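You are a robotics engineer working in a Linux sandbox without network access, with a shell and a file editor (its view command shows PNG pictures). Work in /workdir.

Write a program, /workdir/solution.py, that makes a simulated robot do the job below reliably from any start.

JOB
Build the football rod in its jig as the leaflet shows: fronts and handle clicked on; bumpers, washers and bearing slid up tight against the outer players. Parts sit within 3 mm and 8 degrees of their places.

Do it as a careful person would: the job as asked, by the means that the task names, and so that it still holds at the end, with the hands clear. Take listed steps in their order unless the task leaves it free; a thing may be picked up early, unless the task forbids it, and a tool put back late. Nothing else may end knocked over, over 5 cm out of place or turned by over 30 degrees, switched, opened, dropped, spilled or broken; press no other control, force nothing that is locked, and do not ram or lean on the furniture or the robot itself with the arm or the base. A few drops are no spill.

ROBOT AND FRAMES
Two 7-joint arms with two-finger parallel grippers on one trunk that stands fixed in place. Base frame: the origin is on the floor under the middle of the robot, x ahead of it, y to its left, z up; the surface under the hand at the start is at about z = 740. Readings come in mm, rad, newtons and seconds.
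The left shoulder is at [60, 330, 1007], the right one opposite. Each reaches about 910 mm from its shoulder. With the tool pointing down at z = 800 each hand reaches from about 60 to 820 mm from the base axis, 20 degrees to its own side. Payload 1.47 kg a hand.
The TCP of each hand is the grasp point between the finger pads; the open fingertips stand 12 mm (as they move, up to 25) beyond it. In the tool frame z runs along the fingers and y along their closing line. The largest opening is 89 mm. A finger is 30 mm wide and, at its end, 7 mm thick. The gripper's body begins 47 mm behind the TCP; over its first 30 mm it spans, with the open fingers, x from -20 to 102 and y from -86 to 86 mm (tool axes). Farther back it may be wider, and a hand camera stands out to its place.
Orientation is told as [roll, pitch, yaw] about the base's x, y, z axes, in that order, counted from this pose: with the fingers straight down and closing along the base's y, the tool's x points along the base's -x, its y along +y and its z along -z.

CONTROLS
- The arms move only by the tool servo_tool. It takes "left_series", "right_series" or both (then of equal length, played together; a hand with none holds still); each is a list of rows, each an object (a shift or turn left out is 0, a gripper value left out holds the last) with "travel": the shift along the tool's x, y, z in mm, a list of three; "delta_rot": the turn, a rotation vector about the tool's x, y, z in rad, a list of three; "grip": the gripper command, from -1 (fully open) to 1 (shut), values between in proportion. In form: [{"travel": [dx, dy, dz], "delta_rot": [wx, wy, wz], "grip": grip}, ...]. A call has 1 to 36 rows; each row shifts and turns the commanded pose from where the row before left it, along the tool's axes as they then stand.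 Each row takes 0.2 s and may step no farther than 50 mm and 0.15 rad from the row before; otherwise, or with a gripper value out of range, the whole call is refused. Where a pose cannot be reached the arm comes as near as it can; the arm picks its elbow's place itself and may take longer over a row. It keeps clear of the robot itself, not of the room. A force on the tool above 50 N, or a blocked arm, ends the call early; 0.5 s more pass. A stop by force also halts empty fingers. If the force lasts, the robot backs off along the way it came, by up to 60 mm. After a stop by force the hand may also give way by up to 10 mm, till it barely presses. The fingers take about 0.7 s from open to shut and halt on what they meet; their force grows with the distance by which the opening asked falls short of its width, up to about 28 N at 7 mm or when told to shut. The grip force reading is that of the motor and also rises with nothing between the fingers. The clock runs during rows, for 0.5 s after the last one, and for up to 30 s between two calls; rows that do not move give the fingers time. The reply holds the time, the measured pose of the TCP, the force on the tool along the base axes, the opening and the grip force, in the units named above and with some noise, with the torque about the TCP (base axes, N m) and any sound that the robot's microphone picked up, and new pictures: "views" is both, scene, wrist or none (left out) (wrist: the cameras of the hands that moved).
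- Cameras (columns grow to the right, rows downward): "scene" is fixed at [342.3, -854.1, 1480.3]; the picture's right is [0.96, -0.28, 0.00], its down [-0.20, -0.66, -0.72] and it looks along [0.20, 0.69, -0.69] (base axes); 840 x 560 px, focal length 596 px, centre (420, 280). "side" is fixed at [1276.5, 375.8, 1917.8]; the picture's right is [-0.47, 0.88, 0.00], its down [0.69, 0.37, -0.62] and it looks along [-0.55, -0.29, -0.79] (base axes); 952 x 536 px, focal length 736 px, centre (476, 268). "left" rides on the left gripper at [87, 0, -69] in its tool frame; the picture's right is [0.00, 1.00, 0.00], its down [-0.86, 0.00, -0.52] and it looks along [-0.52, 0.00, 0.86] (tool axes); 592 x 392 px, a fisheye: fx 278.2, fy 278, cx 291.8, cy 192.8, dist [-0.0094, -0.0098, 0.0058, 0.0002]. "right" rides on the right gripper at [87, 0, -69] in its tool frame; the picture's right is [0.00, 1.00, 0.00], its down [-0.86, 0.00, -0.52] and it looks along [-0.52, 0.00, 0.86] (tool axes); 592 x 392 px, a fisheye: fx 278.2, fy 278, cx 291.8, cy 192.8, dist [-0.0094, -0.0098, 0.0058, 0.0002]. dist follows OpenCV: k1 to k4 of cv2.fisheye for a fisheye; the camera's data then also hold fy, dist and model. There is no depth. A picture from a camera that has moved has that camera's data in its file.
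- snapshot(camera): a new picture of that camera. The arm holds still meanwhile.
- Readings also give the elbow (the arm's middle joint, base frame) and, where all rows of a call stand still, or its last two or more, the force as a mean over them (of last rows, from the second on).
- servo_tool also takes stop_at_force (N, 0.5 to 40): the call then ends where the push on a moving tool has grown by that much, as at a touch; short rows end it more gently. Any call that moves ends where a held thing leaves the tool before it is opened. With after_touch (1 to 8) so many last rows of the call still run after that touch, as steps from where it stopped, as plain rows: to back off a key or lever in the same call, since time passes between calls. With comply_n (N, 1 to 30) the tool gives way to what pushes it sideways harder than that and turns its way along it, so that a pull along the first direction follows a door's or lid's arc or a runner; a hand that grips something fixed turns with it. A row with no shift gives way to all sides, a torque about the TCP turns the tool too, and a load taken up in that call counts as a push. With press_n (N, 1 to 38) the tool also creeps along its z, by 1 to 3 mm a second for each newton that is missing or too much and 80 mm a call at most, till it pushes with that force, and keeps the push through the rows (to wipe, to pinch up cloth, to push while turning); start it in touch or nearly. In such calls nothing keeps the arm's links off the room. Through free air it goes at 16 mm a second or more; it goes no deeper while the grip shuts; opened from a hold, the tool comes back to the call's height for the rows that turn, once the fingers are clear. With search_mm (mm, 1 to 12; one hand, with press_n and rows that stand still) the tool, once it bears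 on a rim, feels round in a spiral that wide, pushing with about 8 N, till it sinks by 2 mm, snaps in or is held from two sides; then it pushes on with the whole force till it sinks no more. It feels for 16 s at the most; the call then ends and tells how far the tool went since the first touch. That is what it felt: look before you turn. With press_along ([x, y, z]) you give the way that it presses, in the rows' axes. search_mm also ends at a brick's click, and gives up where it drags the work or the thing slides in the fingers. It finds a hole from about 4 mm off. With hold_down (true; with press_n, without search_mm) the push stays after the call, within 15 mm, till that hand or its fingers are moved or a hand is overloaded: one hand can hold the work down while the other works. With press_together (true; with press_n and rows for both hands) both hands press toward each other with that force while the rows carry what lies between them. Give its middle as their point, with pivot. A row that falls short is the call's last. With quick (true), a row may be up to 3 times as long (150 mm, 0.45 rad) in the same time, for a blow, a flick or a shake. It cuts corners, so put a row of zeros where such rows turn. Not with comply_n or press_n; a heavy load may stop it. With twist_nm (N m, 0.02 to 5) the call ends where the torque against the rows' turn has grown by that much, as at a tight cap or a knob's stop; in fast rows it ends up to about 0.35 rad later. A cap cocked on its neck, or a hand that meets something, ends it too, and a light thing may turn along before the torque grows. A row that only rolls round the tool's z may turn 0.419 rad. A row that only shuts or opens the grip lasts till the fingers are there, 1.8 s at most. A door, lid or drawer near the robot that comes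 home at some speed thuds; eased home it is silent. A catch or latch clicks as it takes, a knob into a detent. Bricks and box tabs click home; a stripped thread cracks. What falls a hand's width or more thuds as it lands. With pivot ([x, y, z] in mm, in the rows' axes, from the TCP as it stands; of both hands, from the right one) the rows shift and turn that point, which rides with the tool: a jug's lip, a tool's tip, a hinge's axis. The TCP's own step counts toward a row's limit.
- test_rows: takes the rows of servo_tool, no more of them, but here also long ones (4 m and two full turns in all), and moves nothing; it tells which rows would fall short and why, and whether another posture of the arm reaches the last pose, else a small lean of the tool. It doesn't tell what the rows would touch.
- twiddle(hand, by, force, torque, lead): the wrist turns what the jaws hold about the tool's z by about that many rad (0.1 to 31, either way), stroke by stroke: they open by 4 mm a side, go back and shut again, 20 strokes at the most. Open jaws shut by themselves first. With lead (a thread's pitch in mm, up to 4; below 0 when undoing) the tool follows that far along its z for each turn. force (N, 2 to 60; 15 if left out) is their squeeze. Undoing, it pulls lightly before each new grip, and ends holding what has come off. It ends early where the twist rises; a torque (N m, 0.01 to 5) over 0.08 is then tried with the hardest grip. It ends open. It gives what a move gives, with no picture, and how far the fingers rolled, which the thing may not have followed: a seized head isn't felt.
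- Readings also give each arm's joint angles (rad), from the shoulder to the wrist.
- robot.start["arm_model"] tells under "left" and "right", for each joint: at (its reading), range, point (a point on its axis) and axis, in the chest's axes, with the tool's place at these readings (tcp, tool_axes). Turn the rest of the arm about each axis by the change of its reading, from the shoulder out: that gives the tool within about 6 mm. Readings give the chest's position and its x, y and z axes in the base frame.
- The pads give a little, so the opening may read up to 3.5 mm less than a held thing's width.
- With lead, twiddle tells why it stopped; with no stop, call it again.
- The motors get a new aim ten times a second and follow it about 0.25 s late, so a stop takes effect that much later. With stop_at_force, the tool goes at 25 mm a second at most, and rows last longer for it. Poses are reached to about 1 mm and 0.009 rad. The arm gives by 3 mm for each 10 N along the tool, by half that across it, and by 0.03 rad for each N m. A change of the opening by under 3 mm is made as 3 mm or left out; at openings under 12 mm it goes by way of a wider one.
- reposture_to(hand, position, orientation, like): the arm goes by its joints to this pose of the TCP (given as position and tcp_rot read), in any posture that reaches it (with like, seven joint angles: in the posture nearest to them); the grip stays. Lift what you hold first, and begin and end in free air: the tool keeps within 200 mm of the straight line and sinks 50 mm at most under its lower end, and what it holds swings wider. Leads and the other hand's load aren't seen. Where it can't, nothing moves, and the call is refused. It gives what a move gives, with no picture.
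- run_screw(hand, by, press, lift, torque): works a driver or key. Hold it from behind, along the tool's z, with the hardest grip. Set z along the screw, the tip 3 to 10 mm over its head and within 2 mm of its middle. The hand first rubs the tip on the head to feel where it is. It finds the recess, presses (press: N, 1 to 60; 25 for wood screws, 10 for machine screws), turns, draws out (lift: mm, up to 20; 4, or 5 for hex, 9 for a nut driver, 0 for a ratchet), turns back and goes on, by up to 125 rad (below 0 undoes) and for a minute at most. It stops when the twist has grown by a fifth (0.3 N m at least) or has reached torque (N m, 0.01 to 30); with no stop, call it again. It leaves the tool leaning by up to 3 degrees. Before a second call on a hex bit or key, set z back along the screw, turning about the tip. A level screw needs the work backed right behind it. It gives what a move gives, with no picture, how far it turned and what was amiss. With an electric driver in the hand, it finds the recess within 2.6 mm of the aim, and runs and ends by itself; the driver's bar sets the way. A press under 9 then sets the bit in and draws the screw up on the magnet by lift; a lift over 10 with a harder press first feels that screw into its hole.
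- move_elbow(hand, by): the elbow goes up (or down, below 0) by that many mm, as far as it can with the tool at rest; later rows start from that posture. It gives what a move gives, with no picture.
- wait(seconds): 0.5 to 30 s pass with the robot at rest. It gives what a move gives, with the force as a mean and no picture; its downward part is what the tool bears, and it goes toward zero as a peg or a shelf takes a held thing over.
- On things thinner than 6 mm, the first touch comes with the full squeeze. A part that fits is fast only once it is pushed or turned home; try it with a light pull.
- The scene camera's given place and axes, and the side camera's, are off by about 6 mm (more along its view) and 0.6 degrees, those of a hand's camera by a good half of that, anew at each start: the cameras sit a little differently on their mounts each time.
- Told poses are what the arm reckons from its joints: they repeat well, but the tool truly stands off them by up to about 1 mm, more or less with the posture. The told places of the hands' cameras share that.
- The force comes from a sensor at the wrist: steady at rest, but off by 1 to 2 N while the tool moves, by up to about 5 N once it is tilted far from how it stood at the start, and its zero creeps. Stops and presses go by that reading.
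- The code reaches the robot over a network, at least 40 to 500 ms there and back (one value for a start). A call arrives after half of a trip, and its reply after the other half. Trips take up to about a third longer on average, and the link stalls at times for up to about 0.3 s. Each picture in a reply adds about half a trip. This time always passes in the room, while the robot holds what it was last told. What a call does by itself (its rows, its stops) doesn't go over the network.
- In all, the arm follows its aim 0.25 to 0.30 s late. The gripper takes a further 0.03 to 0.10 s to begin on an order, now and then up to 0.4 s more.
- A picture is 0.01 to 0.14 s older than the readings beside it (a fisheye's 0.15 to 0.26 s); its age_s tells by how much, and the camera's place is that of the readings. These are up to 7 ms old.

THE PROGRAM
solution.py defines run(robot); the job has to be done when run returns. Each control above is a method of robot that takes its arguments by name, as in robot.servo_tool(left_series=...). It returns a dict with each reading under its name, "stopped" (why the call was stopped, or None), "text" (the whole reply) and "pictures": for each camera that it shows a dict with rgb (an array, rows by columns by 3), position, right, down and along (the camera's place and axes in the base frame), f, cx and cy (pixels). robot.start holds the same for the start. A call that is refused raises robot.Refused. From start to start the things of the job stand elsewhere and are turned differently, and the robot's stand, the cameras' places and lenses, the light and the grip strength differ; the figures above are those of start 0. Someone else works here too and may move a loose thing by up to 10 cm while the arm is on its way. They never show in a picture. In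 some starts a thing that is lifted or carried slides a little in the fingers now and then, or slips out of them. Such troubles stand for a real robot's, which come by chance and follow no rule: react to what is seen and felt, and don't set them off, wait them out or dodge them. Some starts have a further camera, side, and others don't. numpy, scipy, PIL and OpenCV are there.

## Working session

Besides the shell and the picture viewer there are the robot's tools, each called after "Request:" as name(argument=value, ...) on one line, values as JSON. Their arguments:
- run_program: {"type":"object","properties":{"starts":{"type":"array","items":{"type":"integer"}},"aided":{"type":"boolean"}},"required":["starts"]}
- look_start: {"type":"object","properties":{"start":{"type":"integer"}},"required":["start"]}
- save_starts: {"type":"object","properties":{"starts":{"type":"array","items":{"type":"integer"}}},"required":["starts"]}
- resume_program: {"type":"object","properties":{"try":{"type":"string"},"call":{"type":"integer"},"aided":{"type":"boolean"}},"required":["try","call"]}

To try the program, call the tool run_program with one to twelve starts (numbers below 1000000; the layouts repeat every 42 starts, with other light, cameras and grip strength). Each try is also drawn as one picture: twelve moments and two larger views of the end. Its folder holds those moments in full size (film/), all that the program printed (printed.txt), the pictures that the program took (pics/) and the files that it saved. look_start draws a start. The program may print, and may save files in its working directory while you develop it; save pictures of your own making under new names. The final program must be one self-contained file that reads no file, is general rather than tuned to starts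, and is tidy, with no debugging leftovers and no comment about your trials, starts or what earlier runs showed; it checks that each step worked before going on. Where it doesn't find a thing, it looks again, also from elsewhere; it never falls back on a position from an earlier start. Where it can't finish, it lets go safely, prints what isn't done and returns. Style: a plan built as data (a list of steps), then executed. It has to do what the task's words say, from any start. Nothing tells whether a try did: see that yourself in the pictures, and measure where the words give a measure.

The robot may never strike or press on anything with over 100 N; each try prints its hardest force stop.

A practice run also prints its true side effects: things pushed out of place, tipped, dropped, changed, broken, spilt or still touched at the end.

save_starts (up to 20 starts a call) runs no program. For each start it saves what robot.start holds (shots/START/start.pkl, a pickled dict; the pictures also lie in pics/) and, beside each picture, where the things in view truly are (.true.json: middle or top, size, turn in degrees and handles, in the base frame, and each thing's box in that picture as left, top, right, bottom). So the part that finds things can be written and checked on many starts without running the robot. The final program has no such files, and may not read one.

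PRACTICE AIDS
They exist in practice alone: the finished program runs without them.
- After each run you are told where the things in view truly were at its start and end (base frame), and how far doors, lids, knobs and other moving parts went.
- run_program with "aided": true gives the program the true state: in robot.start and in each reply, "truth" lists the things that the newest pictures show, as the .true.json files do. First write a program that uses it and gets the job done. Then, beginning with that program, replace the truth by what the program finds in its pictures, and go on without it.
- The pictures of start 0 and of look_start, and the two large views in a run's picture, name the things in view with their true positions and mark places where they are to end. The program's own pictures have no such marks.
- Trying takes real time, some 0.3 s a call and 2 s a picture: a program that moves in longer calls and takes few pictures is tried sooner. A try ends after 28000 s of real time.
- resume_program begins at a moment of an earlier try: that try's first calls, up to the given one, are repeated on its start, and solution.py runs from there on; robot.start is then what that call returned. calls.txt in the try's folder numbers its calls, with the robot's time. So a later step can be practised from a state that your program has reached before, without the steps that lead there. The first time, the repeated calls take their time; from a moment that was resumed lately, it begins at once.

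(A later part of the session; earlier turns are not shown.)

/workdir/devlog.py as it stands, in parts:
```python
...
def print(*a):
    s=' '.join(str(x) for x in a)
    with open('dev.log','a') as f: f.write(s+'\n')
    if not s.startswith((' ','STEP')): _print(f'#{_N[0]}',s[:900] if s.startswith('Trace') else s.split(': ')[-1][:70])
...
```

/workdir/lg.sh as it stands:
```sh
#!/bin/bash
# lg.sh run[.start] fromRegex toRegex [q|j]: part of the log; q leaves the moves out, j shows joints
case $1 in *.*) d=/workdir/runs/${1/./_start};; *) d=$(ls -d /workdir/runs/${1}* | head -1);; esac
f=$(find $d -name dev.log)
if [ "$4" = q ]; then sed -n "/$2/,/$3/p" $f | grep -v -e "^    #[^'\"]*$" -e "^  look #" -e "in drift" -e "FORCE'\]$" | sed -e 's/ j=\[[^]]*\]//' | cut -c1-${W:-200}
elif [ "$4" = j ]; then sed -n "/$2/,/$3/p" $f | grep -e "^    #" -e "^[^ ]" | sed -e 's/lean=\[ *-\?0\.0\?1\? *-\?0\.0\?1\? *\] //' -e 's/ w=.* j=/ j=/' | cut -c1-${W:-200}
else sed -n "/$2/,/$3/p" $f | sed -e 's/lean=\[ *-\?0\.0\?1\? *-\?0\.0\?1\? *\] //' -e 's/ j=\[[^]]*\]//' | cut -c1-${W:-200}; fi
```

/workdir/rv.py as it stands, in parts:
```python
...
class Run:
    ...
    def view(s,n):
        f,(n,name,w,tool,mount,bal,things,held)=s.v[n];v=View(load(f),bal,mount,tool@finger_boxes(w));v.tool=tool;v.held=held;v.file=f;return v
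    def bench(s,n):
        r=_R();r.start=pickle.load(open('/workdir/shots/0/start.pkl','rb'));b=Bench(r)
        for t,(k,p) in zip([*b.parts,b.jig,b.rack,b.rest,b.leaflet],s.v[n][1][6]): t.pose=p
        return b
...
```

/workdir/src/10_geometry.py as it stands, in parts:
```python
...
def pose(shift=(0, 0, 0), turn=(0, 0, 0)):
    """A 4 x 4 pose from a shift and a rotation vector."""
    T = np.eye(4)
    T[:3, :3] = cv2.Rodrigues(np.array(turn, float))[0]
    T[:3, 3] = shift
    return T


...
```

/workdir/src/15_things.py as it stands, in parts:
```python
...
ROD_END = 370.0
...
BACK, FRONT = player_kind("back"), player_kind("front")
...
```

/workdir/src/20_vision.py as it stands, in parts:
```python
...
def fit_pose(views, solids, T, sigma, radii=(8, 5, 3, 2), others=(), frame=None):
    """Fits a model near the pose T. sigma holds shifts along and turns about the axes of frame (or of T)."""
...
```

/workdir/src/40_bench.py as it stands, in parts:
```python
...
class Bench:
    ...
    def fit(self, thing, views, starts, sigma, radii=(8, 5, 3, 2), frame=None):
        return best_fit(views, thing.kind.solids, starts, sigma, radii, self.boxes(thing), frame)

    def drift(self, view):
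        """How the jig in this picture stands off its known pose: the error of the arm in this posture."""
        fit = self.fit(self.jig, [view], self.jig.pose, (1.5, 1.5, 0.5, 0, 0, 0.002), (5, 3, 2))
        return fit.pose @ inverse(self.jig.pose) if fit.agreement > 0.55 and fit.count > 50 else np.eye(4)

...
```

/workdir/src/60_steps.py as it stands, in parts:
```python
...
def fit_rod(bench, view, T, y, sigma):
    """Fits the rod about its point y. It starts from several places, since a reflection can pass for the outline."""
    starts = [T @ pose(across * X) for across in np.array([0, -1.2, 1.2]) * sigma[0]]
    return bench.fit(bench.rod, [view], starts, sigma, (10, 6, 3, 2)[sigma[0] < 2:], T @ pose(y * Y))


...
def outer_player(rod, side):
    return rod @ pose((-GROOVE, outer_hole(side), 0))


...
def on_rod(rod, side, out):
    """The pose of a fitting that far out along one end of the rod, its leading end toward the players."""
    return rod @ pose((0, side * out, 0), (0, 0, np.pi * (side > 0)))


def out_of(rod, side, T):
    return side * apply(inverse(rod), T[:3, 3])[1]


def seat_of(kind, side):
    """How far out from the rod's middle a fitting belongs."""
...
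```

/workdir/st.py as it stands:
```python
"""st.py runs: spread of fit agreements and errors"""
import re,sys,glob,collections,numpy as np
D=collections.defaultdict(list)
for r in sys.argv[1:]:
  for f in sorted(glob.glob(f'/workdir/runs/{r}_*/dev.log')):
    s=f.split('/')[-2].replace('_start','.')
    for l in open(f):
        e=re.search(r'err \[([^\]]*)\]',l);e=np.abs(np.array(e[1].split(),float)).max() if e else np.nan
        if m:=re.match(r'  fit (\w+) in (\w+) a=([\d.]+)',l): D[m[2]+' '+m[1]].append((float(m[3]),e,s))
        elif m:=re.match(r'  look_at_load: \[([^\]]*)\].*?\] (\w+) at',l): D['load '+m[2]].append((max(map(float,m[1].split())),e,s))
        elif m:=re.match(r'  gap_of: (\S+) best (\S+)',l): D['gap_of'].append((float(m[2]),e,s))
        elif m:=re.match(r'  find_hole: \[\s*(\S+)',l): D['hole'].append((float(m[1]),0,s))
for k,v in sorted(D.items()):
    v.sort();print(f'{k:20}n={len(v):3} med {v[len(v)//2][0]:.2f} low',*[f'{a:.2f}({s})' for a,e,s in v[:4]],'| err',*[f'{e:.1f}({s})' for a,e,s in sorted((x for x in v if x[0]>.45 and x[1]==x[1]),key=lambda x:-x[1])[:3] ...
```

```bash
cd /workdir; W=200 ./lg.sh 032.90 "STEP 13" "STEP 14" q | tail -12; echo ....; W=185 ./lg.sh 032.90 "STEP 15" "STEP 16" | tail -32; echo ....; W=200 ./lg.sh 032.90 "STEP 19" "built" | tail -30
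```

```text
STEP 13 slide the left bumper on after call 228 t=445 cpu=47
  plan_grasp: left bumper [683. 107.] cost 0.29 tool [ 0. -6. 18.] [ 0. -0.  0.] yaw -1.6 open 44.0
  plan_grasp: left bumper [684.  42.] cost 1.58 tool [ 0. -6. 22.] [-0.2 -0.   0. ] yaw -1.6 open 36.0
  fit bumper in refit a=0.90/61 d=[-1.9 -0.2  0. ] [-0.   0.  -0.2] at [680.9 106.4 763. ] 
  fit bumper in refit a=0.90/61 d=[-1.9 -0.2  0. ] [-0.   0.  -0.1] at [680.9 106.4 763. ] 
  look_at_load: [0.9 0.9 0.9] in tool [ 6.3  0.6 16.9] bumper at [593.3 328.6 796.7] x[-1.   -0.01  0.  ] y[ 0.01 -1.   -0.  ]  (2s)
  fit rod in fit_rod a=0.79/57 d=[ 0.6 -0.8 -0. ] [ 0. -0.  0.] at [597.2 -76.  796.4] 
  gap_of: 0.6 best 0.99 n=2 
STEP 14 slide the right bumper on after call 255 t=494 cpu=49
....
    #320 637s l n=1  p=[680.1 158.7 824.7] yaw=1.57 w=46.0 g=0.0 F=[-0.1 0.2 0.0] 
    #321 638s l n=1  p=[680.5 159.7 824.7] yaw=1.57 w=46.0 g=0.1 F=[0.0 0.3 -0.2] 
    #322 639s l n=1  p=[681.6 159.0 824.5] yaw=1.57 w=46.0 g=0.0 F=[-0.1 0.3 -0.4] 
    #323 641s l n=6 saf p=[680.4 158.9 784.1] yaw=1.57 w=46.0 g=0.1 F=[-0.2 0.2 0.0] 
    #324 643s l n=1  p=[680.5 158.9 784.4] yaw=1.57 w=31.9 g=28.1 F=[-0.1 0.4 -0.2] 
    #325 650s l n=31  p=[594.8 321.1 817.4] yaw=1.57 w=31.9 g=27.6 F=[-0.1 0.4 -0.4] 
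  look #326 left by look_at_load/g w=31.9
  look_at_load: [0.77 0.82 0.83] in tool [ 2.4  1.  20.4] washer at [593.7 318.8 797. ] x[-1. -0.  0.] y[ 0. -1. -0.]  (1s)
  fit rod in fit_rod a=0.92/38 d=[0.5 0.4 0.1] [-0.  0.  0.] at [597.1 -74.7 796.5] 
    #327 653s l n=1  p=[596.2 303.5 817.7] yaw=1.57 w=31.9 g=27.9 F=[0.0 0.6 -0.2] 
    #328 654s l n=1  p=[596.3 303.3 817.8] yaw=1.57 w=31.9 g=27.7 F=[-0.1 0.3 -0.1] 
    #329 655s l n=1  p=[596.5 303.2 816.3] yaw=1.57 w=31.6 g=27.7 F=[-0.3 0.1 -0.3] 
    #330 656s l n=1  p=[596.6 303.2 816.4] yaw=1.57 w=31.6 g=27.6 F=[-0.1 0.0 -0.3] 
    #331 658s l n=7 saf p=[596.6 290.6 816.4] yaw=1.58 w=31.6 g=27.6 F=[-0.1 0.2 -0.1] 
    #332 659s l n=2  p=[596.7 288.0 816.7] yaw=1.58 w=31.6 g=27.7 F=[-0.6 0.5 -0.8] 
    #333 661s l n=4 saf p=[596.7 282.2 816.7] yaw=1.57 w=31.6 g=27.9 F=[-0.5 0.5 -0.5] 
    #334 662s l n=4 saf p=[596.4 274.2 816.7] yaw=1.57 w=31.6 g=27.8 F=[0.2 0.6 -0.9] 
    #335 664s l n=2  p=[596.9 271.4 817.2] yaw=1.57 w=31.6 g=27.3 F=[-0.2 0.7 -1.3] 
    #336 665s l n=2  p=[596.6 269.5 817.1] yaw=1.57 w=31.6 g=27.3 F=[0.0 0.8 -1.0] 
    #337 666s l n=3 saf p=[596.7 266.3 816.9] yaw=1.58 w=31.6 g=27.8 F=[0.1 3.2 -0.1] 
    #338 667s l n=2  p=[596.8 266.1 816.8] yaw=1.58 w=31.6 g=27.3 F=[-0.7 7.3 0.2] 
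    #339 668s l n=2  p=[596.8 266.2 816.8] yaw=1.58 w=31.6 g=27.2 F=[-0.1 3.5 -0.2] 
    #340 670s l n=1  p=[596.3 265.9 816.5] yaw=1.57 w=31.9 g=27.7 F=[0.0 2.9 -0.1] 
    #341 671s l n=1  p=[597.1 267.3 816.8] yaw=1.58 w=31.9 g=27.7 F=[-0.7 -0.2 -1.2] 
    #342 672s l n=1  p=[597.2 267.4 817.0] yaw=1.58 w=40.8 g=0.1 F=[-0.1 0.2 -0.3] 
    #343 673s l n=3  p=[596.5 267.7 862.3] yaw=1.58 w=40.8 g=0.0 F=[-0.1 0.2 -0.4] 
    #344 677s l n=14  p=[559.6 264.1 868.9] yaw=-3.14 w=59.5 g=0.0 F=[0.1 0.3 -0.3] 
  look #345 left by look_at/gap_of w=59.5
  fit jig in drift a=0.97/141 d=[-0.2 -0.8  0. ] [ 0.  0. -0.] at [582.3  34.4 740.4] 
  fit jig in drift a=0.97/141 d=[-0.2 -0.8  0. ] [ 0.  0. -0.] at [582.3  34.4 740.4] 
  gap_of: 1.2 best 0.97 n=2 
STEP 16 slide the right washer on after call 345 t=677 cpu=57
....
STEP 19 see that the right side is still tight after call 483 t=920 cpu=65
    #484 922s r n=3  p=[595.2 -439.9 980.3] yaw=-1.55 lean=[0.02 0.01] w=40.8 g=0.0 F=[-1.4 0.2 -0.3] 
    #485 swing right p=[ 560. -211.  981.]
    #486 926s r n=3  p=[561.7 -211.5 867.7] yaw=-3.14 w=60.0 g=0.1 F=[-1.4 0.1 0.2] 
  look #487 right by look_at/gap_of w=60.0
  fit jig in drift a=1.00/118 d=[ 0.4  0.3 -0.1] [-0.   0.  -0.1] at [582.9  35.6 740.3] 
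  fit jig in drift a=1.00/118 d=[ 0.4  0.3 -0.1] [-0.   0.  -0.1] at [582.9  35.6 740.3] 
  gap_of: -0.5 best 1.00 n=2 
STEP 20 see that the left side is still tight after call 487 t=926 cpu=65
    #488 929s r n=3  p=[561.5 -212.6 979.9] yaw=-3.14 w=60.0 g=0.0 F=[-1.7 0.2 -0.5] 
    #489 swing right p=[ 329. -480.  980.]
    #490 933s r n=1  p=[331.2 -479.7 980.1] yaw=-1.58 w=60.0 g=0.0 F=[-1.4 0.2 -0.1] 
    #491 swing left p=[559. 265. 980.]
    #492 938s l n=3  p=[559.4 265.4 868.5] yaw=-3.14 w=59.5 g=0.0 F=[0.1 0.4 0.2] 
  look #493 left by look_at/gap_of w=59.5
  fit jig in drift a=0.98/129 d=[ 0.3 -0.7  0.1] [0. 0. 0.] at [582.8  34.6 740.5] 
  fit jig in drift a=0.98/129 d=[ 0.3 -0.7  0.1] [0. 0. 0.] at [582.8  34.6 740.5] 
  gap_of: -0.0 best 0.98 n=2 
    #494 940s l n=3  p=[559.2 265.5 979.3] yaw=-3.14 w=59.5 g=0.1 F=[0.0 0.4 -0.4] 
    #495 swing left p=[330. 480. 981.]
    #496 944s l n=1  p=[330.1 479.8 979.8] yaw=1.57 w=59.5 g=0.1 F=[-0.1 0.2 0.1] 
The football rod is built.
```

```bash
cd /workdir && python st.py 032 | cut -c1-170; grep -h "gap_of" runs/032_start*/dev.log | awk '{print $2}' | sort -n | tr '\n' ' '
```

```text
check_half back     n= 36 med 0.77 low 0.63(032.84) 0.67(032.93) 0.68(032.84) 0.68(032.85) | err
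check_half front    n= 36 med 0.86 low 0.81(032.85) 0.81(032.85) 0.82(032.84) 0.82(032.90) | err
drift jig           n=419 med 0.97 low 0.60(032.102) 0.67(032.85) 0.68(032.84) 0.68(032.85) | err
examine rack        n= 28 med 0.24 low 0.00(032.102) 0.00(032.102) 0.00(032.102) 0.00(032.102) | err
examine rest        n= 28 med 0.46 low 0.00(032.102) 0.00(032.102) 0.00(032.102) 0.00(032.93) | err
find_jig jig        n= 12 med 0.96 low 0.77(032.96) 0.92(032.93) 0.95(032.87) 0.96(032.102) | err
fit_rod rod         n=208 med 0.88 low 0.49(032.87) 0.49(032.96) 0.50(032.87) 0.54(032.90) | err
gap_of              n=101 med 0.98 low 0.57(032.102) 0.79(032.85) 0.89(032.84) 0.91(032.101) | err
hole                n= 72 med 0.82 low 0.53(032.84) 0.58(032.101) 0.59(032.93) 0.63(032.85) | err 0.0(032.84) 0.0(032.101) 0.0(032.93)
load back           n= 36 med 0.80 low 0.64(032.84) 0.68(032.84) 0.70(032.84) 0.71(032.85) | err
load bearing        n= 20 med 0.84 low 0.60(032.96) 0.64(032.96) 0.80(032.99) 0.81(032.102) | err
load bumper         n= 45 med 0.94 low 0.89(032.87) 0.90(032.87) 0.90(032.90) 0.91(032.84) | err
load front          n= 36 med 0.80 low 0.72(032.96) 0.74(032.84) 0.74(032.85) 0.74(032.90) | err
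load handle         n= 12 med 0.85 low 0.76(032.94) 0.81(032.96) 0.82(032.93) 0.83(032.87) | err
load washer         n= 42 med 0.86 low 0.56(032.96) 0.65(032.86) 0.77(032.93) 0.78(032.93) | err
refit back          n= 84 med 0.85 low 0.00(032.84) 0.00(032.84) 0.71(032.93) 0.75(032.94) | err
refit bearing       n= 24 med 0.82 low 0.44(032.93) 0.76(032.93) 0.78(032.92) 0.79(032.94) | err
refit bumper        n= 70 med 0.89 low 0.29(032.102) 0.30(032.96) 0.31(032.102) 0.42(032.96) | err
refit front         n= 86 med 0.91 low 0.00(032.102) 0.00(032.102) 0.09(032.93) 0.09(032.93) | err
refit handle        n= 32 med 0.82 low 0.53(032.93) 0.68(032.102) 0.71(032.101) 0.72(032.85) | err
refit washer        n= 58 med 0.90 low 0.12(032.93) 0.14(032.93) 0.30(032.102) 0.32(032.102) | err
spot_players back   n= 36 med 0.91 low 0.80(032.101) 0.82(032.102) 0.82(032.86) 0.83(032.90) | err
spot_players front  n= 36 med 0.93 low 0.76(032.84) 0.83(032.90) 0.86(032.84) 0.86(032.85) | err
-0.9 -0.8 -0.6 -0.6 -0.6 -0.6 -0.5 -0.5 -0.5 -0.5 -0.5 -0.5 -0.5 -0.5 -0.4 -0.4 -0.4 -0.4 -0.4 -0.4 -0.4 -0.4 -0.3 -0.3 -0.3 -0.3 -0.3 -0.3 -0.2 -0.2 -0.2 -0.2 -0.2 -0.2 -0.2 -0.2 -0.2 -0.2 -0.2 -0.2 -0.2 -0.2 -0.2 -0.2 -0.2 -0.1 -0.1 -0.1 -0.1 #238 #245 #249 #255 #263 #269 #270 #271 #272 #280 #282 #282 #284 #298 #300 #306 #306 #310 #310 #310 #311 #312 #312 #316 #325 #329 #335 #341 #341 #341 #345 #349 #351 #368 #368 #369 #373 #374 #375 #377 #380 #382 #386 #393 #400 #404 #406 #407 #410 #412 #414 #416 #431 #439 #441 #450 #450 #451 #451 #453 #457 #462 #470 #470 #474 #480 #482 #483 #487 #488 #489 #493 #503 #504 #513 #516 #519 #532 #534 #540 #547 #550 #556 #558 #573 #590 #609 #611 #615 #624 #630 #633 #635 #647 #648 #653 #669 #673 #706 #712 #729 -0.0 -0.0 -0.0 -0.0 0.0 0.0 0.0 0.0 0.1 0.1 0.1 0.1 0.2 0.2 0.3 0.4 0.4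 0.4 0.5 0.5 0.5 0.6 0.6 0.6 0.6 0.6 0.7 0.7 0.8 0.9 1.0 1.1 1.2 1.3 1.3 1.8 1.8 2.0 2.1 2.2 2.2 2.3 2.5 4.4 6.3 6.5 6.7 6.7 8.3 197.3 199.0 233.9 
```

```bash
cd /workdir && cat rv.py; ls runs/032_start90 runs/032_start90/film; ls runs/032_start90/pics | tail -5
```

```text
"""views of a run by call number"""
from dv2 import *
from sb import crop
class _R: pass
class Run:
    def __init__(s,r):
        s.d=glob.glob(f'/workdir/runs/{r}_*' if '.' not in r else '/workdir/runs/'+r.replace('.','_start'))[0];s.p=pickle.load(open(glob.glob(s.d+'/**/dev.pkl',recursive=True)[0],'rb'))
        fs=sorted((f for f in glob.glob(s.d+'/pics/*.png') if not f.split('/')[-1].startswith('000')),key=lambda f:int(f.split('/')[-1].split('_')[0]))
        s.v={v[0]:(f,v) for f,v in zip(fs[-len(s.p['views']):],s.p['views'])}
    def view(s,n):
        f,(n,name,w,tool,mount,bal,things,held)=s.v[n];v=View(load(f),bal,mount,tool@finger_boxes(w));v.tool=tool;v.held=held;v.file=f;return v
    def bench(s,n):
        r=_R();r.start=pickle.load(open('/workdir/shots/0/start.pkl','rb'));b=Bench(r)
        for t,(k,p) in zip([*b.parts,b.jig,b.rack,b.rest,b.leaflet],s.v[n][1][6]): t.pose=p
        return b
    def show(s,ns,cols=3,sc=1,gain=1.3): tile([cv2.putText(img(s.view(n),sc,gain),str(n),(5,16),0,.6,(255,255,0),1) for n in ns],cols)
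if __name__=='__main__':
    import sys;Run(sys.argv[1]).show([int(a) for a in sys.argv[4:]],int(sys.argv[2]),float(sys.argv[3]))
runs/032_start90:
calls.txt
dev.log
dev.pkl
film
film.png
pics
printed.txt
solution.py

runs/032_start90/film:
00_0s.png
01_41s.png
02_70s.png
03_118s.png
04_167s.png
05_240s.png
06_302s.png
07_418s.png
08_580s.png
09_754s.png
10_838s.png
11_945s.png
514_right.png
539_right.json
539_right.png
546_left.json
546_left.png
```

```bash
cd /workdir && python rv.py 032.90 2 1.5 345 493
```

```text
(no output)
```

View /workdir/tmp/a.png

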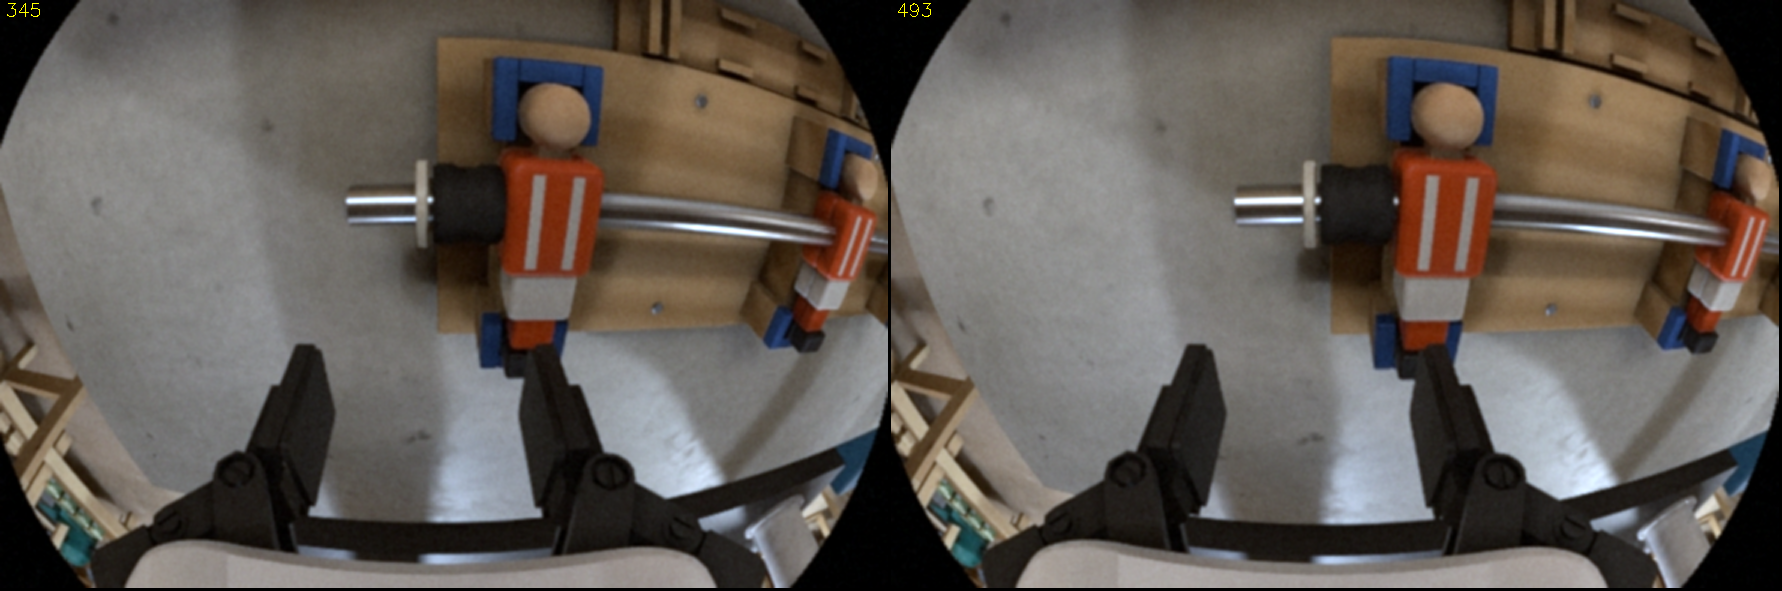

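```bash
cd /workdir && cat dv2.py | head -40; cat sb.py | head -30; cat > m62.py <<'E'
from rv import *
R=Run('032.90')
for n in (345,493):
    b=R.bench(n);v=R.view(n)
    for t in b.fittings: print(t.kind.name,t.pose[:3,3].round(1),end='; ')
    print('\nrod',b.rod.pose[:3,3].round(1),'jig',b.jig.pose[:3,3].round(1))
    seen=b.drift(v)@b.rod.pose
    for t in b.fittings:
        if t.pose[1,3]>200:
            seat=seat_of(t.kind,1)
            for d in (-1,0,1,2,3,4,5):
                f=b.fit(t,[v],on_rod(seen,1,seat+d),(1,2,.5,.02,0,.02),(6,3,2))
                print(n,t.kind.name,d,round(out_of(seen,1,f.pose)-seat,2),round(f.agreement,2),f.count,f.x.round(2))
    g=outer_player(seen,1);f=fit_pose([v],FRONT.solids,g,(2,2,2,.02,.02,.02),(6,3,2));print('player',f.x.round(2),f.agreement)
    f=fit_rod(b,v,seen,ROD_END,(2,2,.5,0,0,.003));print('rod',f.x.round(2),f.agreement)
E
python m62.py
```

```text
from dv import load,save,truth,glob,json,pickle
import glob as _g
for f in sorted(_g.glob('/workdir/src/[0-9]*.py')): exec(compile(open(f).read(),f,'exec'))
def draw(view,fit,s=2,gain=1.4):
    im=cv2.resize(np.clip(view.rgb*gain,0,255).astype(np.uint8),None,fx=s,fy=s,interpolation=cv2.INTER_CUBIC);k=0
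    for v,pts,pix,acr,w in fit.matches:
        m=fit.miss[k:k+len(w)];k+=len(w)
        if v is view:
            for p,ww,mm in zip(pix+acr*m[:,None],w,m):
                cv2.circle(im,tuple(int(q) for q in (p+.5)*s),1 if s>2 else 0,(0,255,0) if ww>.3 and abs(mm)<1 else (255,0,255),-1)
    return im
ML,MR=np.load('/workdir/tmp/M0l.npy'),np.load('/workdir/tmp/M0r.npy')
def V0(run,n):
    f=glob.glob(f'/workdir/runs/{run}_start0/pics/{n:03d}_*.png')[0];p=load(f);return View(p,white_balance(load(f"/workdir/shots/0/pics/000_{f.split("_")[-1]}")),ML if 'left' in f else MR if 'right' in f else np.eye(4))
def grid(v,cx,cy,z,hx,hy,s=6,step=10,gain=1.8):
    A,B=np.meshgrid(np.arange(hx,-hx,-1/s),np.arange(hy,-hy,-1/s),indexing='ij')
    im=np.clip(v.sample(v.pixels(np.stack([cx+A,cy+B,np.full_like(A,z)],-1)))*gain,0,255).astype(np.uint8)
    for a in np.arange(-hx//step*step+step,hx,step): im[int((hx-a)*s),::4]=(255,0,0) if a==0 else (255,255,0)
    for b in np.arange(-hy//step*step+step,hy,step): im[::4,int((hy-b)*s)]=(255,0,0) if b==0 else (255,255,0)
    return im
def tile(ims,cols,f='/workdir/tmp/a.png'):
    h=max(i.shape[0] for i in ims)+3;w=max(i.shape[1] for i in ims)+3
    ims=[cv2.copyMakeBorder(np.ascontiguousarray(i),0,h-i.shape[0],0,w-i.shape[1],0) for i in ims]
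    while len(ims)%cols: ims.append(np.zeros_like(ims[0]))
    save(f,np.vstack([np.hstack(ims[i:i+cols]) for i in range(0,len(ims),cols)]))
CAM=pose((87,0,-69));CAM[:3,:3]=np.array([[0,1,0],[-.8556,0,-.5177],[-.5177,0,.8556]]).T
def VW(run,n,w):
    v=V0(run,n);v.tool=v.told@inverse(CAM);v.blockers=list(v.tool@finger_boxes(w));return v
def wire(im,v,boxes,s,col=(0,255,255)):
    for B in boxes:
        c=apply(B,corners((-1,1),(-1,1),(-1,1)))
        for i in range(8):
            for k in (1,2,4):
                if not i&k:
                    p=v.pixels(np.linspace(c[i],c[i|k],10));cv2.polylines(im,[((p+.5)*s).astype(np.int32)],False,col,1)
    return im
def img(v,s=2,gain=1.4): return cv2.resize(np.clip(v.rgb*gain,0,255).astype(np.uint8),None,fx=s,fy=s,interpolation=cv2.INTER_CUBIC)
"""shape bundle: refine shape parameters on many views"""
from dv2 import *
def support(solid,n): return (n@solid.points.T).max(1)
def bundle(build,theta,free,obs,iters=4,radius=3,prior=1.5):
    # obs: list of dict(view,name,T,sig,others)
    theta=dict(theta)
    for it in range(iters):
        rows=[];rhs=[];cache={}
        N=len(free)+6*len(obs)
        ag=[]
        for k,o in enumerate(obs):
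            if o['name'] not in cache:
                cache[o['name']]=[build(o['name'],theta)]+[build(o['name'],{**theta,f:theta[f]+.2}) for f in free]
            S=cache[o['name']];v=o['view']
            o.setdefault('T0',o['T'])
            f=fit_pose([v],S[0],o['T0'],o['sig'],(8,5,3,2),o.get('others',()),o['T0']);o['fit']=f;T=f.pose;ag.append(round(f.agreement,2))
            e=model_edges(v,S[0],T,o.get('others',()),2.);pts,pix,acr,w=match_edges(v,e,T,radius)
            n=e[2];miss=np.sum((v.pixels(apply(T,pts))-pix)*acr,1)
            ppm=np.sum((v.pixels(apply(T,pts+.1*n))-v.pixels(apply(T,pts)))*acr,1)*10
            own=np.argmin([np.abs(support(s,n)-np.sum(pts*n,1))+np.maximum((pts@s.planes[:,:3].T+s.planes[:,3]).max(1),0)+(0 if s.colour else 9) for s in S[0]],0)
            A=np.zeros((len(pts),N))
            for j in range(len(free)):
                for i in set(own):
                    m=own==i;A[m,j]=(support(S[j+1][i],n[m])-support(S[0][i],n[m]))/.2*ppm[m]
            for j in range(6):
                d=np.zeros(6);d[j]=1e-3
                A[:,len(free)+6*k+j]=np.sum((v.pixels(apply(T@pose(d[:3],d[3:]),pts))-v.pixels(apply(T,pts)))*acr,1)*1e3
            ww=np.sqrt(.3*w/(1+(miss/1.5)**2)**2)
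            rows.append(A*ww[:,None]);rhs.append(-miss*ww)
            P=np.zeros((6,N));sig=np.maximum(o['sig'],1e-4);P[range(6),len(free)+6*k+np.arange(6)]=1/sig;rows.append(P);rhs.append(-f.x/sig)
washer [595.2 264.5 796.4]; bumper [595.2 250.5 796.4]; bumper [ 597.  -178.6  796.4]; washer [684.   -8.4 764. ]; bearing [684.6 -63.4 767. ]; handle [ 685.8 -177.8  764. ]; 
rod [596.6 -75.2 796.4] jig [582.5  35.3 740.4]
345 washer -1 -2.31 0.47 30 [ 0.01  1.31 -0.   -0.    0.   -0.  ]
345 washer 0 1.1 0.85 27 [-0.72 -1.1  -0.08  0.    0.    0.01]
345 washer 1 1.14 0.89 27 [-0.7  -0.14 -0.08 -0.    0.    0.  ]
345 washer 2 1.16 0.89 27 [-0.69  0.84 -0.08 -0.    0.    0.  ]
345 washer 3 1.21 0.89 27 [-0.65  1.79 -0.08 -0.    0.    0.  ]
345 washer 4 1.24 0.89 27 [-0.64  2.76 -0.08 -0.    0.    0.  ]
345 washer 5 5.98 0.31 36 [-0.06 -0.98 -0.   -0.    0.    0.  ]
345 bumper -1 -0.38 0.83 54 [-1.19 -0.62 -0.09  0.   -0.   -0.  ]
345 bumper 0 -0.35 0.83 54 [-1.18  0.35 -0.1   0.   -0.   -0.  ]
345 bumper 1 -0.34 0.83 54 [-1.18  1.34 -0.09  0.   -0.   -0.  ]
345 bumper 2 -0.32 0.83 54 [-1.18  2.32 -0.09 -0.   -0.   -0.  ]
345 bumper 3 2.81 0.58 53 [-0.86  0.19 -0.07 -0.   -0.    0.  ]
345 bumper 4 2.96 0.58 53 [-0.86  1.04 -0.07 -0.   -0.    0.  ]
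345 bumper 5 3.61 0.44 52 [-0.65  1.39 -0.04 -0.   -0.   -0.  ]
player [ 0.92  0.01  0.67 -0.   -0.   -0.01] 0.7661290322580645
rod [ 1.15 -1.55 -0.04 -0.   -0.   -0.  ] 0.5363636363636364
washer [595.1 265.5 796.4]; bumper [595.2 250.5 796.4]; bumper [ 597.  -178.6  796.4]; washer [ 597.1 -193.6  796.4]; bearing [ 597.1 -211.7  796.4]; handle [ 598.1 -442.2  796.4]; 
rod [596.6 -75.2 796.4] jig [582.5  35.3 740.4]
493 washer -1 -0.17 0.88 24 [ 0.15 -0.83  0.01  0.    0.    0.  ]
493 washer 0 -0.11 0.84 25 [ 0.05  0.11  0.   -0.    0.    0.  ]
493 washer 1 -0.05 0.85 26 [ 0.02  1.05 -0.   -0.    0.    0.  ]
493 washer 2 -0.02 0.81 26 [ 0.02  2.02 -0.01 -0.    0.    0.  ]
493 washer 3 3.48 0.77 35 [-1.   -0.48 -0.09  0.    0.    0.  ]
493 washer 4 3.58 0.8 35 [-0.95  0.42 -0.09 -0.    0.    0.  ]
493 washer 5 3.64 0.8 35 [-0.95  1.36 -0.1  -0.    0.    0.  ]
493 bumper -1 0.54 0.56 57 [-1.02 -1.54 -0.07  0.   -0.    0.  ]
493 bumper 0 2.14 0.85 55 [-1.01 -2.14 -0.1   0.   -0.    0.  ]
493 bumper 1 2.2 0.85 55 [-1.01 -1.2  -0.1   0.   -0.    0.  ]
493 bumper 2 2.23 0.88 56 [-1.01 -0.23 -0.09  0.   -0.   -0.  ]
493 bumper 3 2.36 0.88 56 [-1.04  0.64 -0.09  0.   -0.   -0.  ]
493 bumper 4 2.46 0.88 56 [-1.04  1.54 -0.09  0.    0.   -0.  ]
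493 bumper 5 2.57 0.86 56 [-1.03  2.43 -0.08 -0.    0.   -0.  ]
player [ 0.71  0.55  0.56 -0.   -0.   -0.  ] 0.753968253968254
rod [ 1.26 -0.2  -0.04  0.   -0.    0.  ] 0.6545454545454545
```

```bash
cd /workdir && W=175 ./lg.sh 032.87 "#27[5-9] " "STEP 15" | grep -v "in drift" | head -75
```

```text
    #275 532s r n=2  p=[547.2 -160.5 813.0] yaw=-1.58 w=29.5 g=6.0 F=[-1.2 -0.7 1.3] 
    #276 534s r n=3 saf p=[547.3 -156.7 812.8] yaw=-1.58 w=29.5 g=5.7 F=[-2.4 -1.7 1.8] 
    #277 535s r n=5 saf p=[547.3 -145.8 813.1] yaw=-1.57 w=29.5 g=5.8 F=[-0.3 -0.2 0.3] 
    #278 537s r n=3 saf p=[547.2 -141.8 813.1] yaw=-1.57 w=29.5 g=6.3 F=[-1.9 -1.2 1.1] 
    #279 538s r n=2  p=[547.3 -139.0 813.2] yaw=-1.58 w=29.5 g=6.0 F=[-1.9 -1.4 -0.5] 
    #280 539s r n=1  p=[547.3 -139.0 813.1] yaw=-1.57 w=29.5 g=6.2 F=[-1.4 1.3 0.1] 
    #281 540s r n=1  p=[548.0 -139.5 813.7] yaw=-1.58 w=38.4 g=0.1 F=[0.5 0.5 0.6] 
    #282 541s r n=3  p=[547.8 -140.0 858.6] yaw=-1.58 w=38.4 g=0.0 F=[0.6 0.5 0.5] 
    #283 545s r n=14  p=[507.9 -134.8 867.5] yaw=3.14 w=60.4 g=0.1 F=[0.5 0.9 0.6] 
  look #284 right by look_at/gap_of w=60.4
  gap_of: 6.5 best 0.99 n=2 
    #285 549s r n=14  p=[544.0 -167.1 859.2] yaw=-1.58 w=21.1 g=0.0 F=[0.4 0.6 0.9] 
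  look #286 right by shove/fit_ring w=21.1
  fit rod in fit_rod a=0.50/235 d=[-2.2 -0.  -0. ] [-0.   0.   0.1] at [541.7 -25.4 795.8] 
    #287 551s r n=1  p=[541.8 -166.8 841.6] yaw=-1.57 w=21.1 g=0.1 F=[0.5 0.8 0.8] 
    #288 552s r n=1  p=[540.6 -167.0 841.9] yaw=-1.57 w=21.1 g=0.0 F=[0.5 0.7 0.8] 
    #289 553s r n=1  p=[542.2 -167.9 842.1] yaw=-1.57 w=21.1 g=0.1 F=[0.3 0.6 0.6] 
    #290 554s r n=1  p=[540.8 -167.2 841.6] yaw=-1.57 w=21.1 g=0.1 F=[0.5 0.7 0.7] 
    #291 556s r n=5 saf p=[541.3 -167.2 823.5] yaw=-1.57 w=21.1 g=0.1 F=[0.5 0.6 0.6] ['stopped in row 5 (right hand): FORCE']
    #292 558s r n=1  p=[541.1 -167.6 868.4] yaw=-1.57 w=21.1 g=0.0 F=[0.3 0.7 0.9] 
slide the right bumper on: the fingers did not get astride the rod
    #293 559s r n=3  p=[541.0 -167.3 979.6] yaw=-1.57 w=21.1 g=0.1 F=[0.3 0.2 0.7] 
    #294 swing right p=[ 329. -480.  979.]
    #295 562s r n=1  p=[330.2 -479.8 980.9] yaw=-1.57 w=21.1 g=0.0 F=[0.5 0.5 0.8] 
    #296 swing left p=[510. 270. 980.]
    #297 566s l n=2  p=[510.2 270.8 905.4] yaw=-3.14 w=60.4 g=0.0 F=[-0.3 -0.2 0.1] 
  look #298 left by look_at/keep_seated w=60.4
    #299 568s l n=2  p=[509.7 270.9 979.9] yaw=-3.14 w=60.0 g=0.0 F=[-0.4 -0.7 0.2] 
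    #300 swing left p=[330. 480. 980.]
    #301 572s l n=1  p=[330.1 480.3 980.1] yaw=1.57 w=60.0 g=0.0 F=[-0.7 -0.5 0.6] 
    #302 swing right p=[ 508. -100.  979.]
    #303 577s r n=2  p=[508.0 -99.8 905.7] yaw=-3.14 w=60.4 g=0.0 F=[0.2 1.1 0.5] 
  look #304 right by look_at/keep_seated w=60.4
    #305 579s r n=2  p=[507.5 -135.7 868.1] yaw=3.14 w=60.4 g=0.1 F=[0.7 0.6 0.6] 
  look #306 right by look_at/gap_of w=60.4
  gap_of: 6.7 best 0.99 n=2 
    #307 584s r n=14  p=[544.3 -167.8 859.3] yaw=-1.58 w=21.1 g=0.1 F=[0.4 0.7 0.7] 
  look #308 right by shove/fit_ring w=21.1
  fit rod in fit_rod a=0.49/240 d=[-1.6  0.  -0. ] [ 0.   0.  -0.2] at [540.6 -25.4 795.8] 
    #309 585s r n=1  p=[539.3 -167.5 841.5] yaw=-1.58 w=21.1 g=0.2 F=[0.3 0.4 0.4] 
    #310 587s r n=5 saf p=[540.6 -167.3 823.4] yaw=-1.58 w=21.6 g=0.8 F=[1.3 0.1 1.0] ['stopped in row 5 (right hand): FORCE']
    #311 588s r n=1  p=[539.2 -167.4 868.3] yaw=-1.58 w=21.1 g=0.0 F=[0.5 0.3 1.0] 
slide the right bumper on: the fingers did not get astride the rod
    #312 589s r n=3  p=[539.3 -167.4 979.1] yaw=-1.58 w=21.1 g=0.1 F=[0.7 0.8 0.4] 
    #313 swing right p=[ 330. -479.  980.]
    #314 594s r n=1  p=[329.4 -480.6 979.5] yaw=-1.57 w=21.1 g=0.0 F=[0.3 0.1 0.6] 
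    #315 swing left p=[510. 270. 980.]
    #316 598s l n=2  p=[509.8 270.6 905.5] yaw=3.13 w=60.4 g=0.0 F=[-0.6 -0.2 0.8] 
  look #317 left by look_at/keep_seated w=60.4
    #318 600s l n=2  p=[509.2 270.7 979.4] yaw=3.14 w=60.0 g=0.1 F=[-1.0 -0.4 0.5] 
    #319 swing left p=[330. 480. 981.]
    #320 604s l n=1  p=[330.4 480.0 979.2] yaw=1.57 w=60.4 g=0.0 F=[-0.6 -0.1 0.3] 
    #321 swing right p=[ 508. -100.  980.]
    #322 610s r n=2  p=[508.2 -99.9 905.3] yaw=-3.14 w=60.4 g=0.0 F=[0.3 0.6 0.9] 
  look #323 right by look_at/keep_seated w=60.4
    #324 611s r n=2  p=[507.8 -136.4 867.2] yaw=3.14 w=60.4 g=0.0 F=[0.5 0.5 0.8] 
  look #325 right by look_at/gap_of w=60.4
  gap_of: 6.7 best 0.99 n=2 
    #326 616s r n=14  p=[543.5 -167.6 858.3] yaw=-1.58 w=21.1 g=0.1 F=[0.6 0.5 0.5] 
  look #327 right by shove/fit_ring w=21.1
  fit rod in fit_rod a=0.97/235 d=[2.6 0.  0.1] [-0.  0. -0.] at [544.5 -25.4 796. ] 
    #328 617s r n=1  p=[544.2 -167.6 842.2] yaw=-1.58 w=21.1 g=0.1 F=[0.5 0.8 1.0] 
    #329 619s r n=4 saf p=[543.7 -167.6 813.8] yaw=-1.58 w=21.1 g=0.1 F=[0.5 0.6 0.9] 
    #330 620s r n=2  p=[544.3 -163.9 814.0] yaw=-1.57 w=21.1 g=0.1 F=[0.4 0.5 0.9] 
    #331 622s r n=2  p=[543.9 -160.9 813.9] yaw=-1.58 w=21.1 g=0.0 F=[0.5 0.4 0.8] 
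    #332 623s r n=2  p=[543.5 -158.5 814.6] yaw=-1.57 w=21.1 g=0.1 F=[0.6 0.5 1.0] 
    #333 624s r n=4 saf p=[544.1 -156.3 813.6] yaw=-1.58 w=21.6 g=0.2 F=[-0.2 -4.3 2.2] 
    #334 626s r n=2  p=[544.3 -155.9 813.7] yaw=-1.58 w=21.6 g=0.0 F=[0.2 -9.0 2.6] 
    #335 627s r n=3  p=[544.0 -156.1 813.9] yaw=-1.57 w=21.1 g=0.1 F=[0.9 -3.7 0.1] 
    #336 628s r n=2  p=[543.2 -156.5 814.1] yaw=-1.58 w=21.1 g=0.0 F=[1.4 -1.7 -0.6] 
    #337 629s r n=1  p=[543.2 -156.6 813.9] yaw=-1.57 w=21.1 g=0.0 F=[1.1 -0.4 0.2] 
    #338 630s r n=1  p=[543.1 -156.6 813.9] yaw=-1.57 w=40.4 g=0.1 F=[0.5 0.5 0.8] 
    #339 632s r n=4  p=[543.8 -160.5 859.9] yaw=-1.57 w=40.4 g=0.0 F=[0.3 0.4 0.7] 
    #340 635s r n=14  p=[508.1 -129.6 868.0] yaw=-3.14 w=60.4 g=0.1 F=[0.5 0.6 1.0] 
  look #341 right by look_at/gap_of w=60.4
```

```bash
cd /workdir && grep -n -i "50 N\|above\|overload" runs/032_start84/dev.log | cut -c1-250 | head; W=175 ./lg.sh 032.84 "#46[0-9] " "#494 " | grep -v "in drift" | head -60
```

```text
673:    #485 874s r n=16  p=[620.2 -520.6 795.5] yaw=-1.58 lean=[-0.   -0.01] w=0.0 g=23.1 F=[0.9 -1.6 2.0] j=[-0.4 0.6 0.0 1.7 -0.0 0.8 -1.9] ['stopped in row 6 (right hand): the force on the tool passed its limit at 50 N (the readings are from afte
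    #460 826s r n=15  p=[625.5 -524.3 915.7] yaw=-3.14 w=60.1 g=0.1 F=[0.1 -0.7 0.4] 
  look #461 right by look_at/search w=60.1
  candidates: [[627.0, -498.0, 756.0], [627.0, -490.0, 757.0]] (2s)
    #462 830s r n=3  p=[597.8 -497.4 846.9] yaw=-3.14 w=60.1 g=0.1 F=[0.6 -0.8 0.8] 
  look #463 right by look_at/examine w=60.1
    #464 833s r n=15  p=[627.8 -468.8 847.9] yaw=1.57 w=60.1 g=0.0 F=[0.4 -0.5 0.5] 
  look #465 right by look_at/examine w=60.1
  fit rack in examine a=0.67/93 d=[-4.  -0.2 -0. ] [ 0.  -0.  -0.4] at [642.3 -92.1 740. ] 
  fit rest in examine a=0.64/17 d=[-2.9 -0.1 -0. ] [ 0.   0.  -0.3] at [742.9 -68.7 740. ] 
  examine: handle at [ 626.6 -498.7  756. ] x[ 1.   -0.01  0.04] y[ 0.01  1.   -0.  ]  (5s)
click the handle on: the handle slipped out of the fingers
    #466 840s r n=3  p=[627.2 -468.5 979.4] yaw=1.57 w=60.1 g=0.0 F=[0.5 -0.4 0.4] 
    #467 swing right p=[ 330. -480.  980.]
    #468 847s r n=1  p=[329.9 -480.5 980.2] yaw=-1.57 w=60.1 g=0.1 F=[0.6 -0.3 0.1] 
    #469 swing left p=[510. 170. 980.]
    #470 851s l n=2  p=[509.7 169.8 905.3] yaw=3.14 w=60.1 g=0.1 F=[0.0 0.7 0.6] 
  look #471 left by look_at/keep_seated w=60.1
    #472 852s l n=2  p=[509.1 170.2 979.6] yaw=3.14 w=59.5 g=0.1 F=[-0.3 0.4 0.0] 
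    #473 swing left p=[330. 480. 980.]
    #474 857s l n=1  p=[329.9 480.6 979.9] yaw=1.57 w=60.1 g=0.1 F=[-0.5 0.2 0.2] 
    #475 swing right p=[ 511. -200.  980.]
    #476 861s r n=2  p=[510.6 -201.1 905.3] yaw=3.14 w=60.1 g=0.1 F=[0.5 -0.6 0.6] 
  look #477 right by look_at/keep_seated w=60.1
  plan_grasp: right handle [ 627. -499.] cost 0.26 tool [ 0.  0. 16.] [ 0. -0.  0.] yaw -1.6 open 46.0
    #478 863s r n=2  p=[510.5 -200.6 980.1] yaw=3.14 w=60.1 g=0.1 F=[0.6 -0.5 0.3] 
    #479 swing right p=[ 627. -499.  980.]
    #480 868s r n=5  p=[626.8 -499.0 817.9] yaw=-1.58 w=46.0 g=0.1 F=[0.6 -0.4 0.6] 
  look #481 right by take/fetch w=46.0
  fit handle in refit a=0.77/213 d=[-0.3  1.1  0.1] [-0. -0.  0.] at [ 626.3 -497.6  756.1] 
  fit handle in refit a=0.77/213 d=[-0.3  1.1  0.1] [-0. -0.  0.] at [ 626.3 -497.5  756.1] 
    #482 869s r n=1  p=[626.5 -497.8 811.4] yaw=-1.58 w=46.0 g=0.1 F=[0.5 -0.4 0.4] 
    #483 871s r n=5 saf p=[626.8 -497.8 771.5] yaw=-1.58 w=46.0 g=0.1 F=[0.3 -0.5 0.1] 
    #484 872s r n=1  p=[626.7 -497.8 771.3] yaw=-1.58 w=30.8 g=28.1 F=[0.2 -0.9 0.1] 
    #485 874s r n=16  p=[620.2 -520.6 795.5] yaw=-1.58 w=0.0 g=23.1 F=[0.9 -1.6 2.0] ['stopped in row 6 (right hand): the force on the tool passed its limit at 50 N (the readi
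    #486 877s r n=15  p=[621.9 -520.1 915.5] yaw=-3.14 w=60.1 g=0.1 F=[0.4 -0.6 0.2] 
  look #487 right by look_at/search w=60.1
  candidates: [[622.0, -512.0, 756.0]] (2s)
    #488 881s r n=3  p=[592.6 -511.6 847.1] yaw=-3.14 w=60.1 g=0.1 F=[0.6 -0.4 0.5] 
  look #489 right by look_at/examine w=60.1
    #490 885s r n=15  p=[621.4 -482.4 847.1] yaw=1.57 w=60.1 g=0.1 F=[0.2 -0.4 -0.1] 
  look #491 right by look_at/examine w=60.1
  fit rack in examine a=0.75/80 d=[-3.4 -0.4 -0. ] [ 0.  -0.  -0.5] at [642.9 -92.3 740. ] 
  fit rest in examine a=0.44/12 d=[ 1.5 -0.1 -0. ] [0.  0.  0.1] at [741.3 -68.7 740. ] 
  examine: handle at [ 621.3 -515.7  756.1] x[ 1.   -0.01 -0.01] y[ 0.01  1.   -0.  ]  (4s)
click the handle on: the handle slipped out of the fingers
    #492 891s r n=3  p=[621.5 -481.9 979.2] yaw=1.57 w=60.1 g=0.0 F=[0.4 -0.4 -0.3] 
    #493 swing right p=[ 330. -480.  980.]
    #494 896s r n=1  p=[329.7 -479.1 979.9] yaw=-1.57 w=60.1 g=0.1 F=[0.6 -0.3 0.4] 
```

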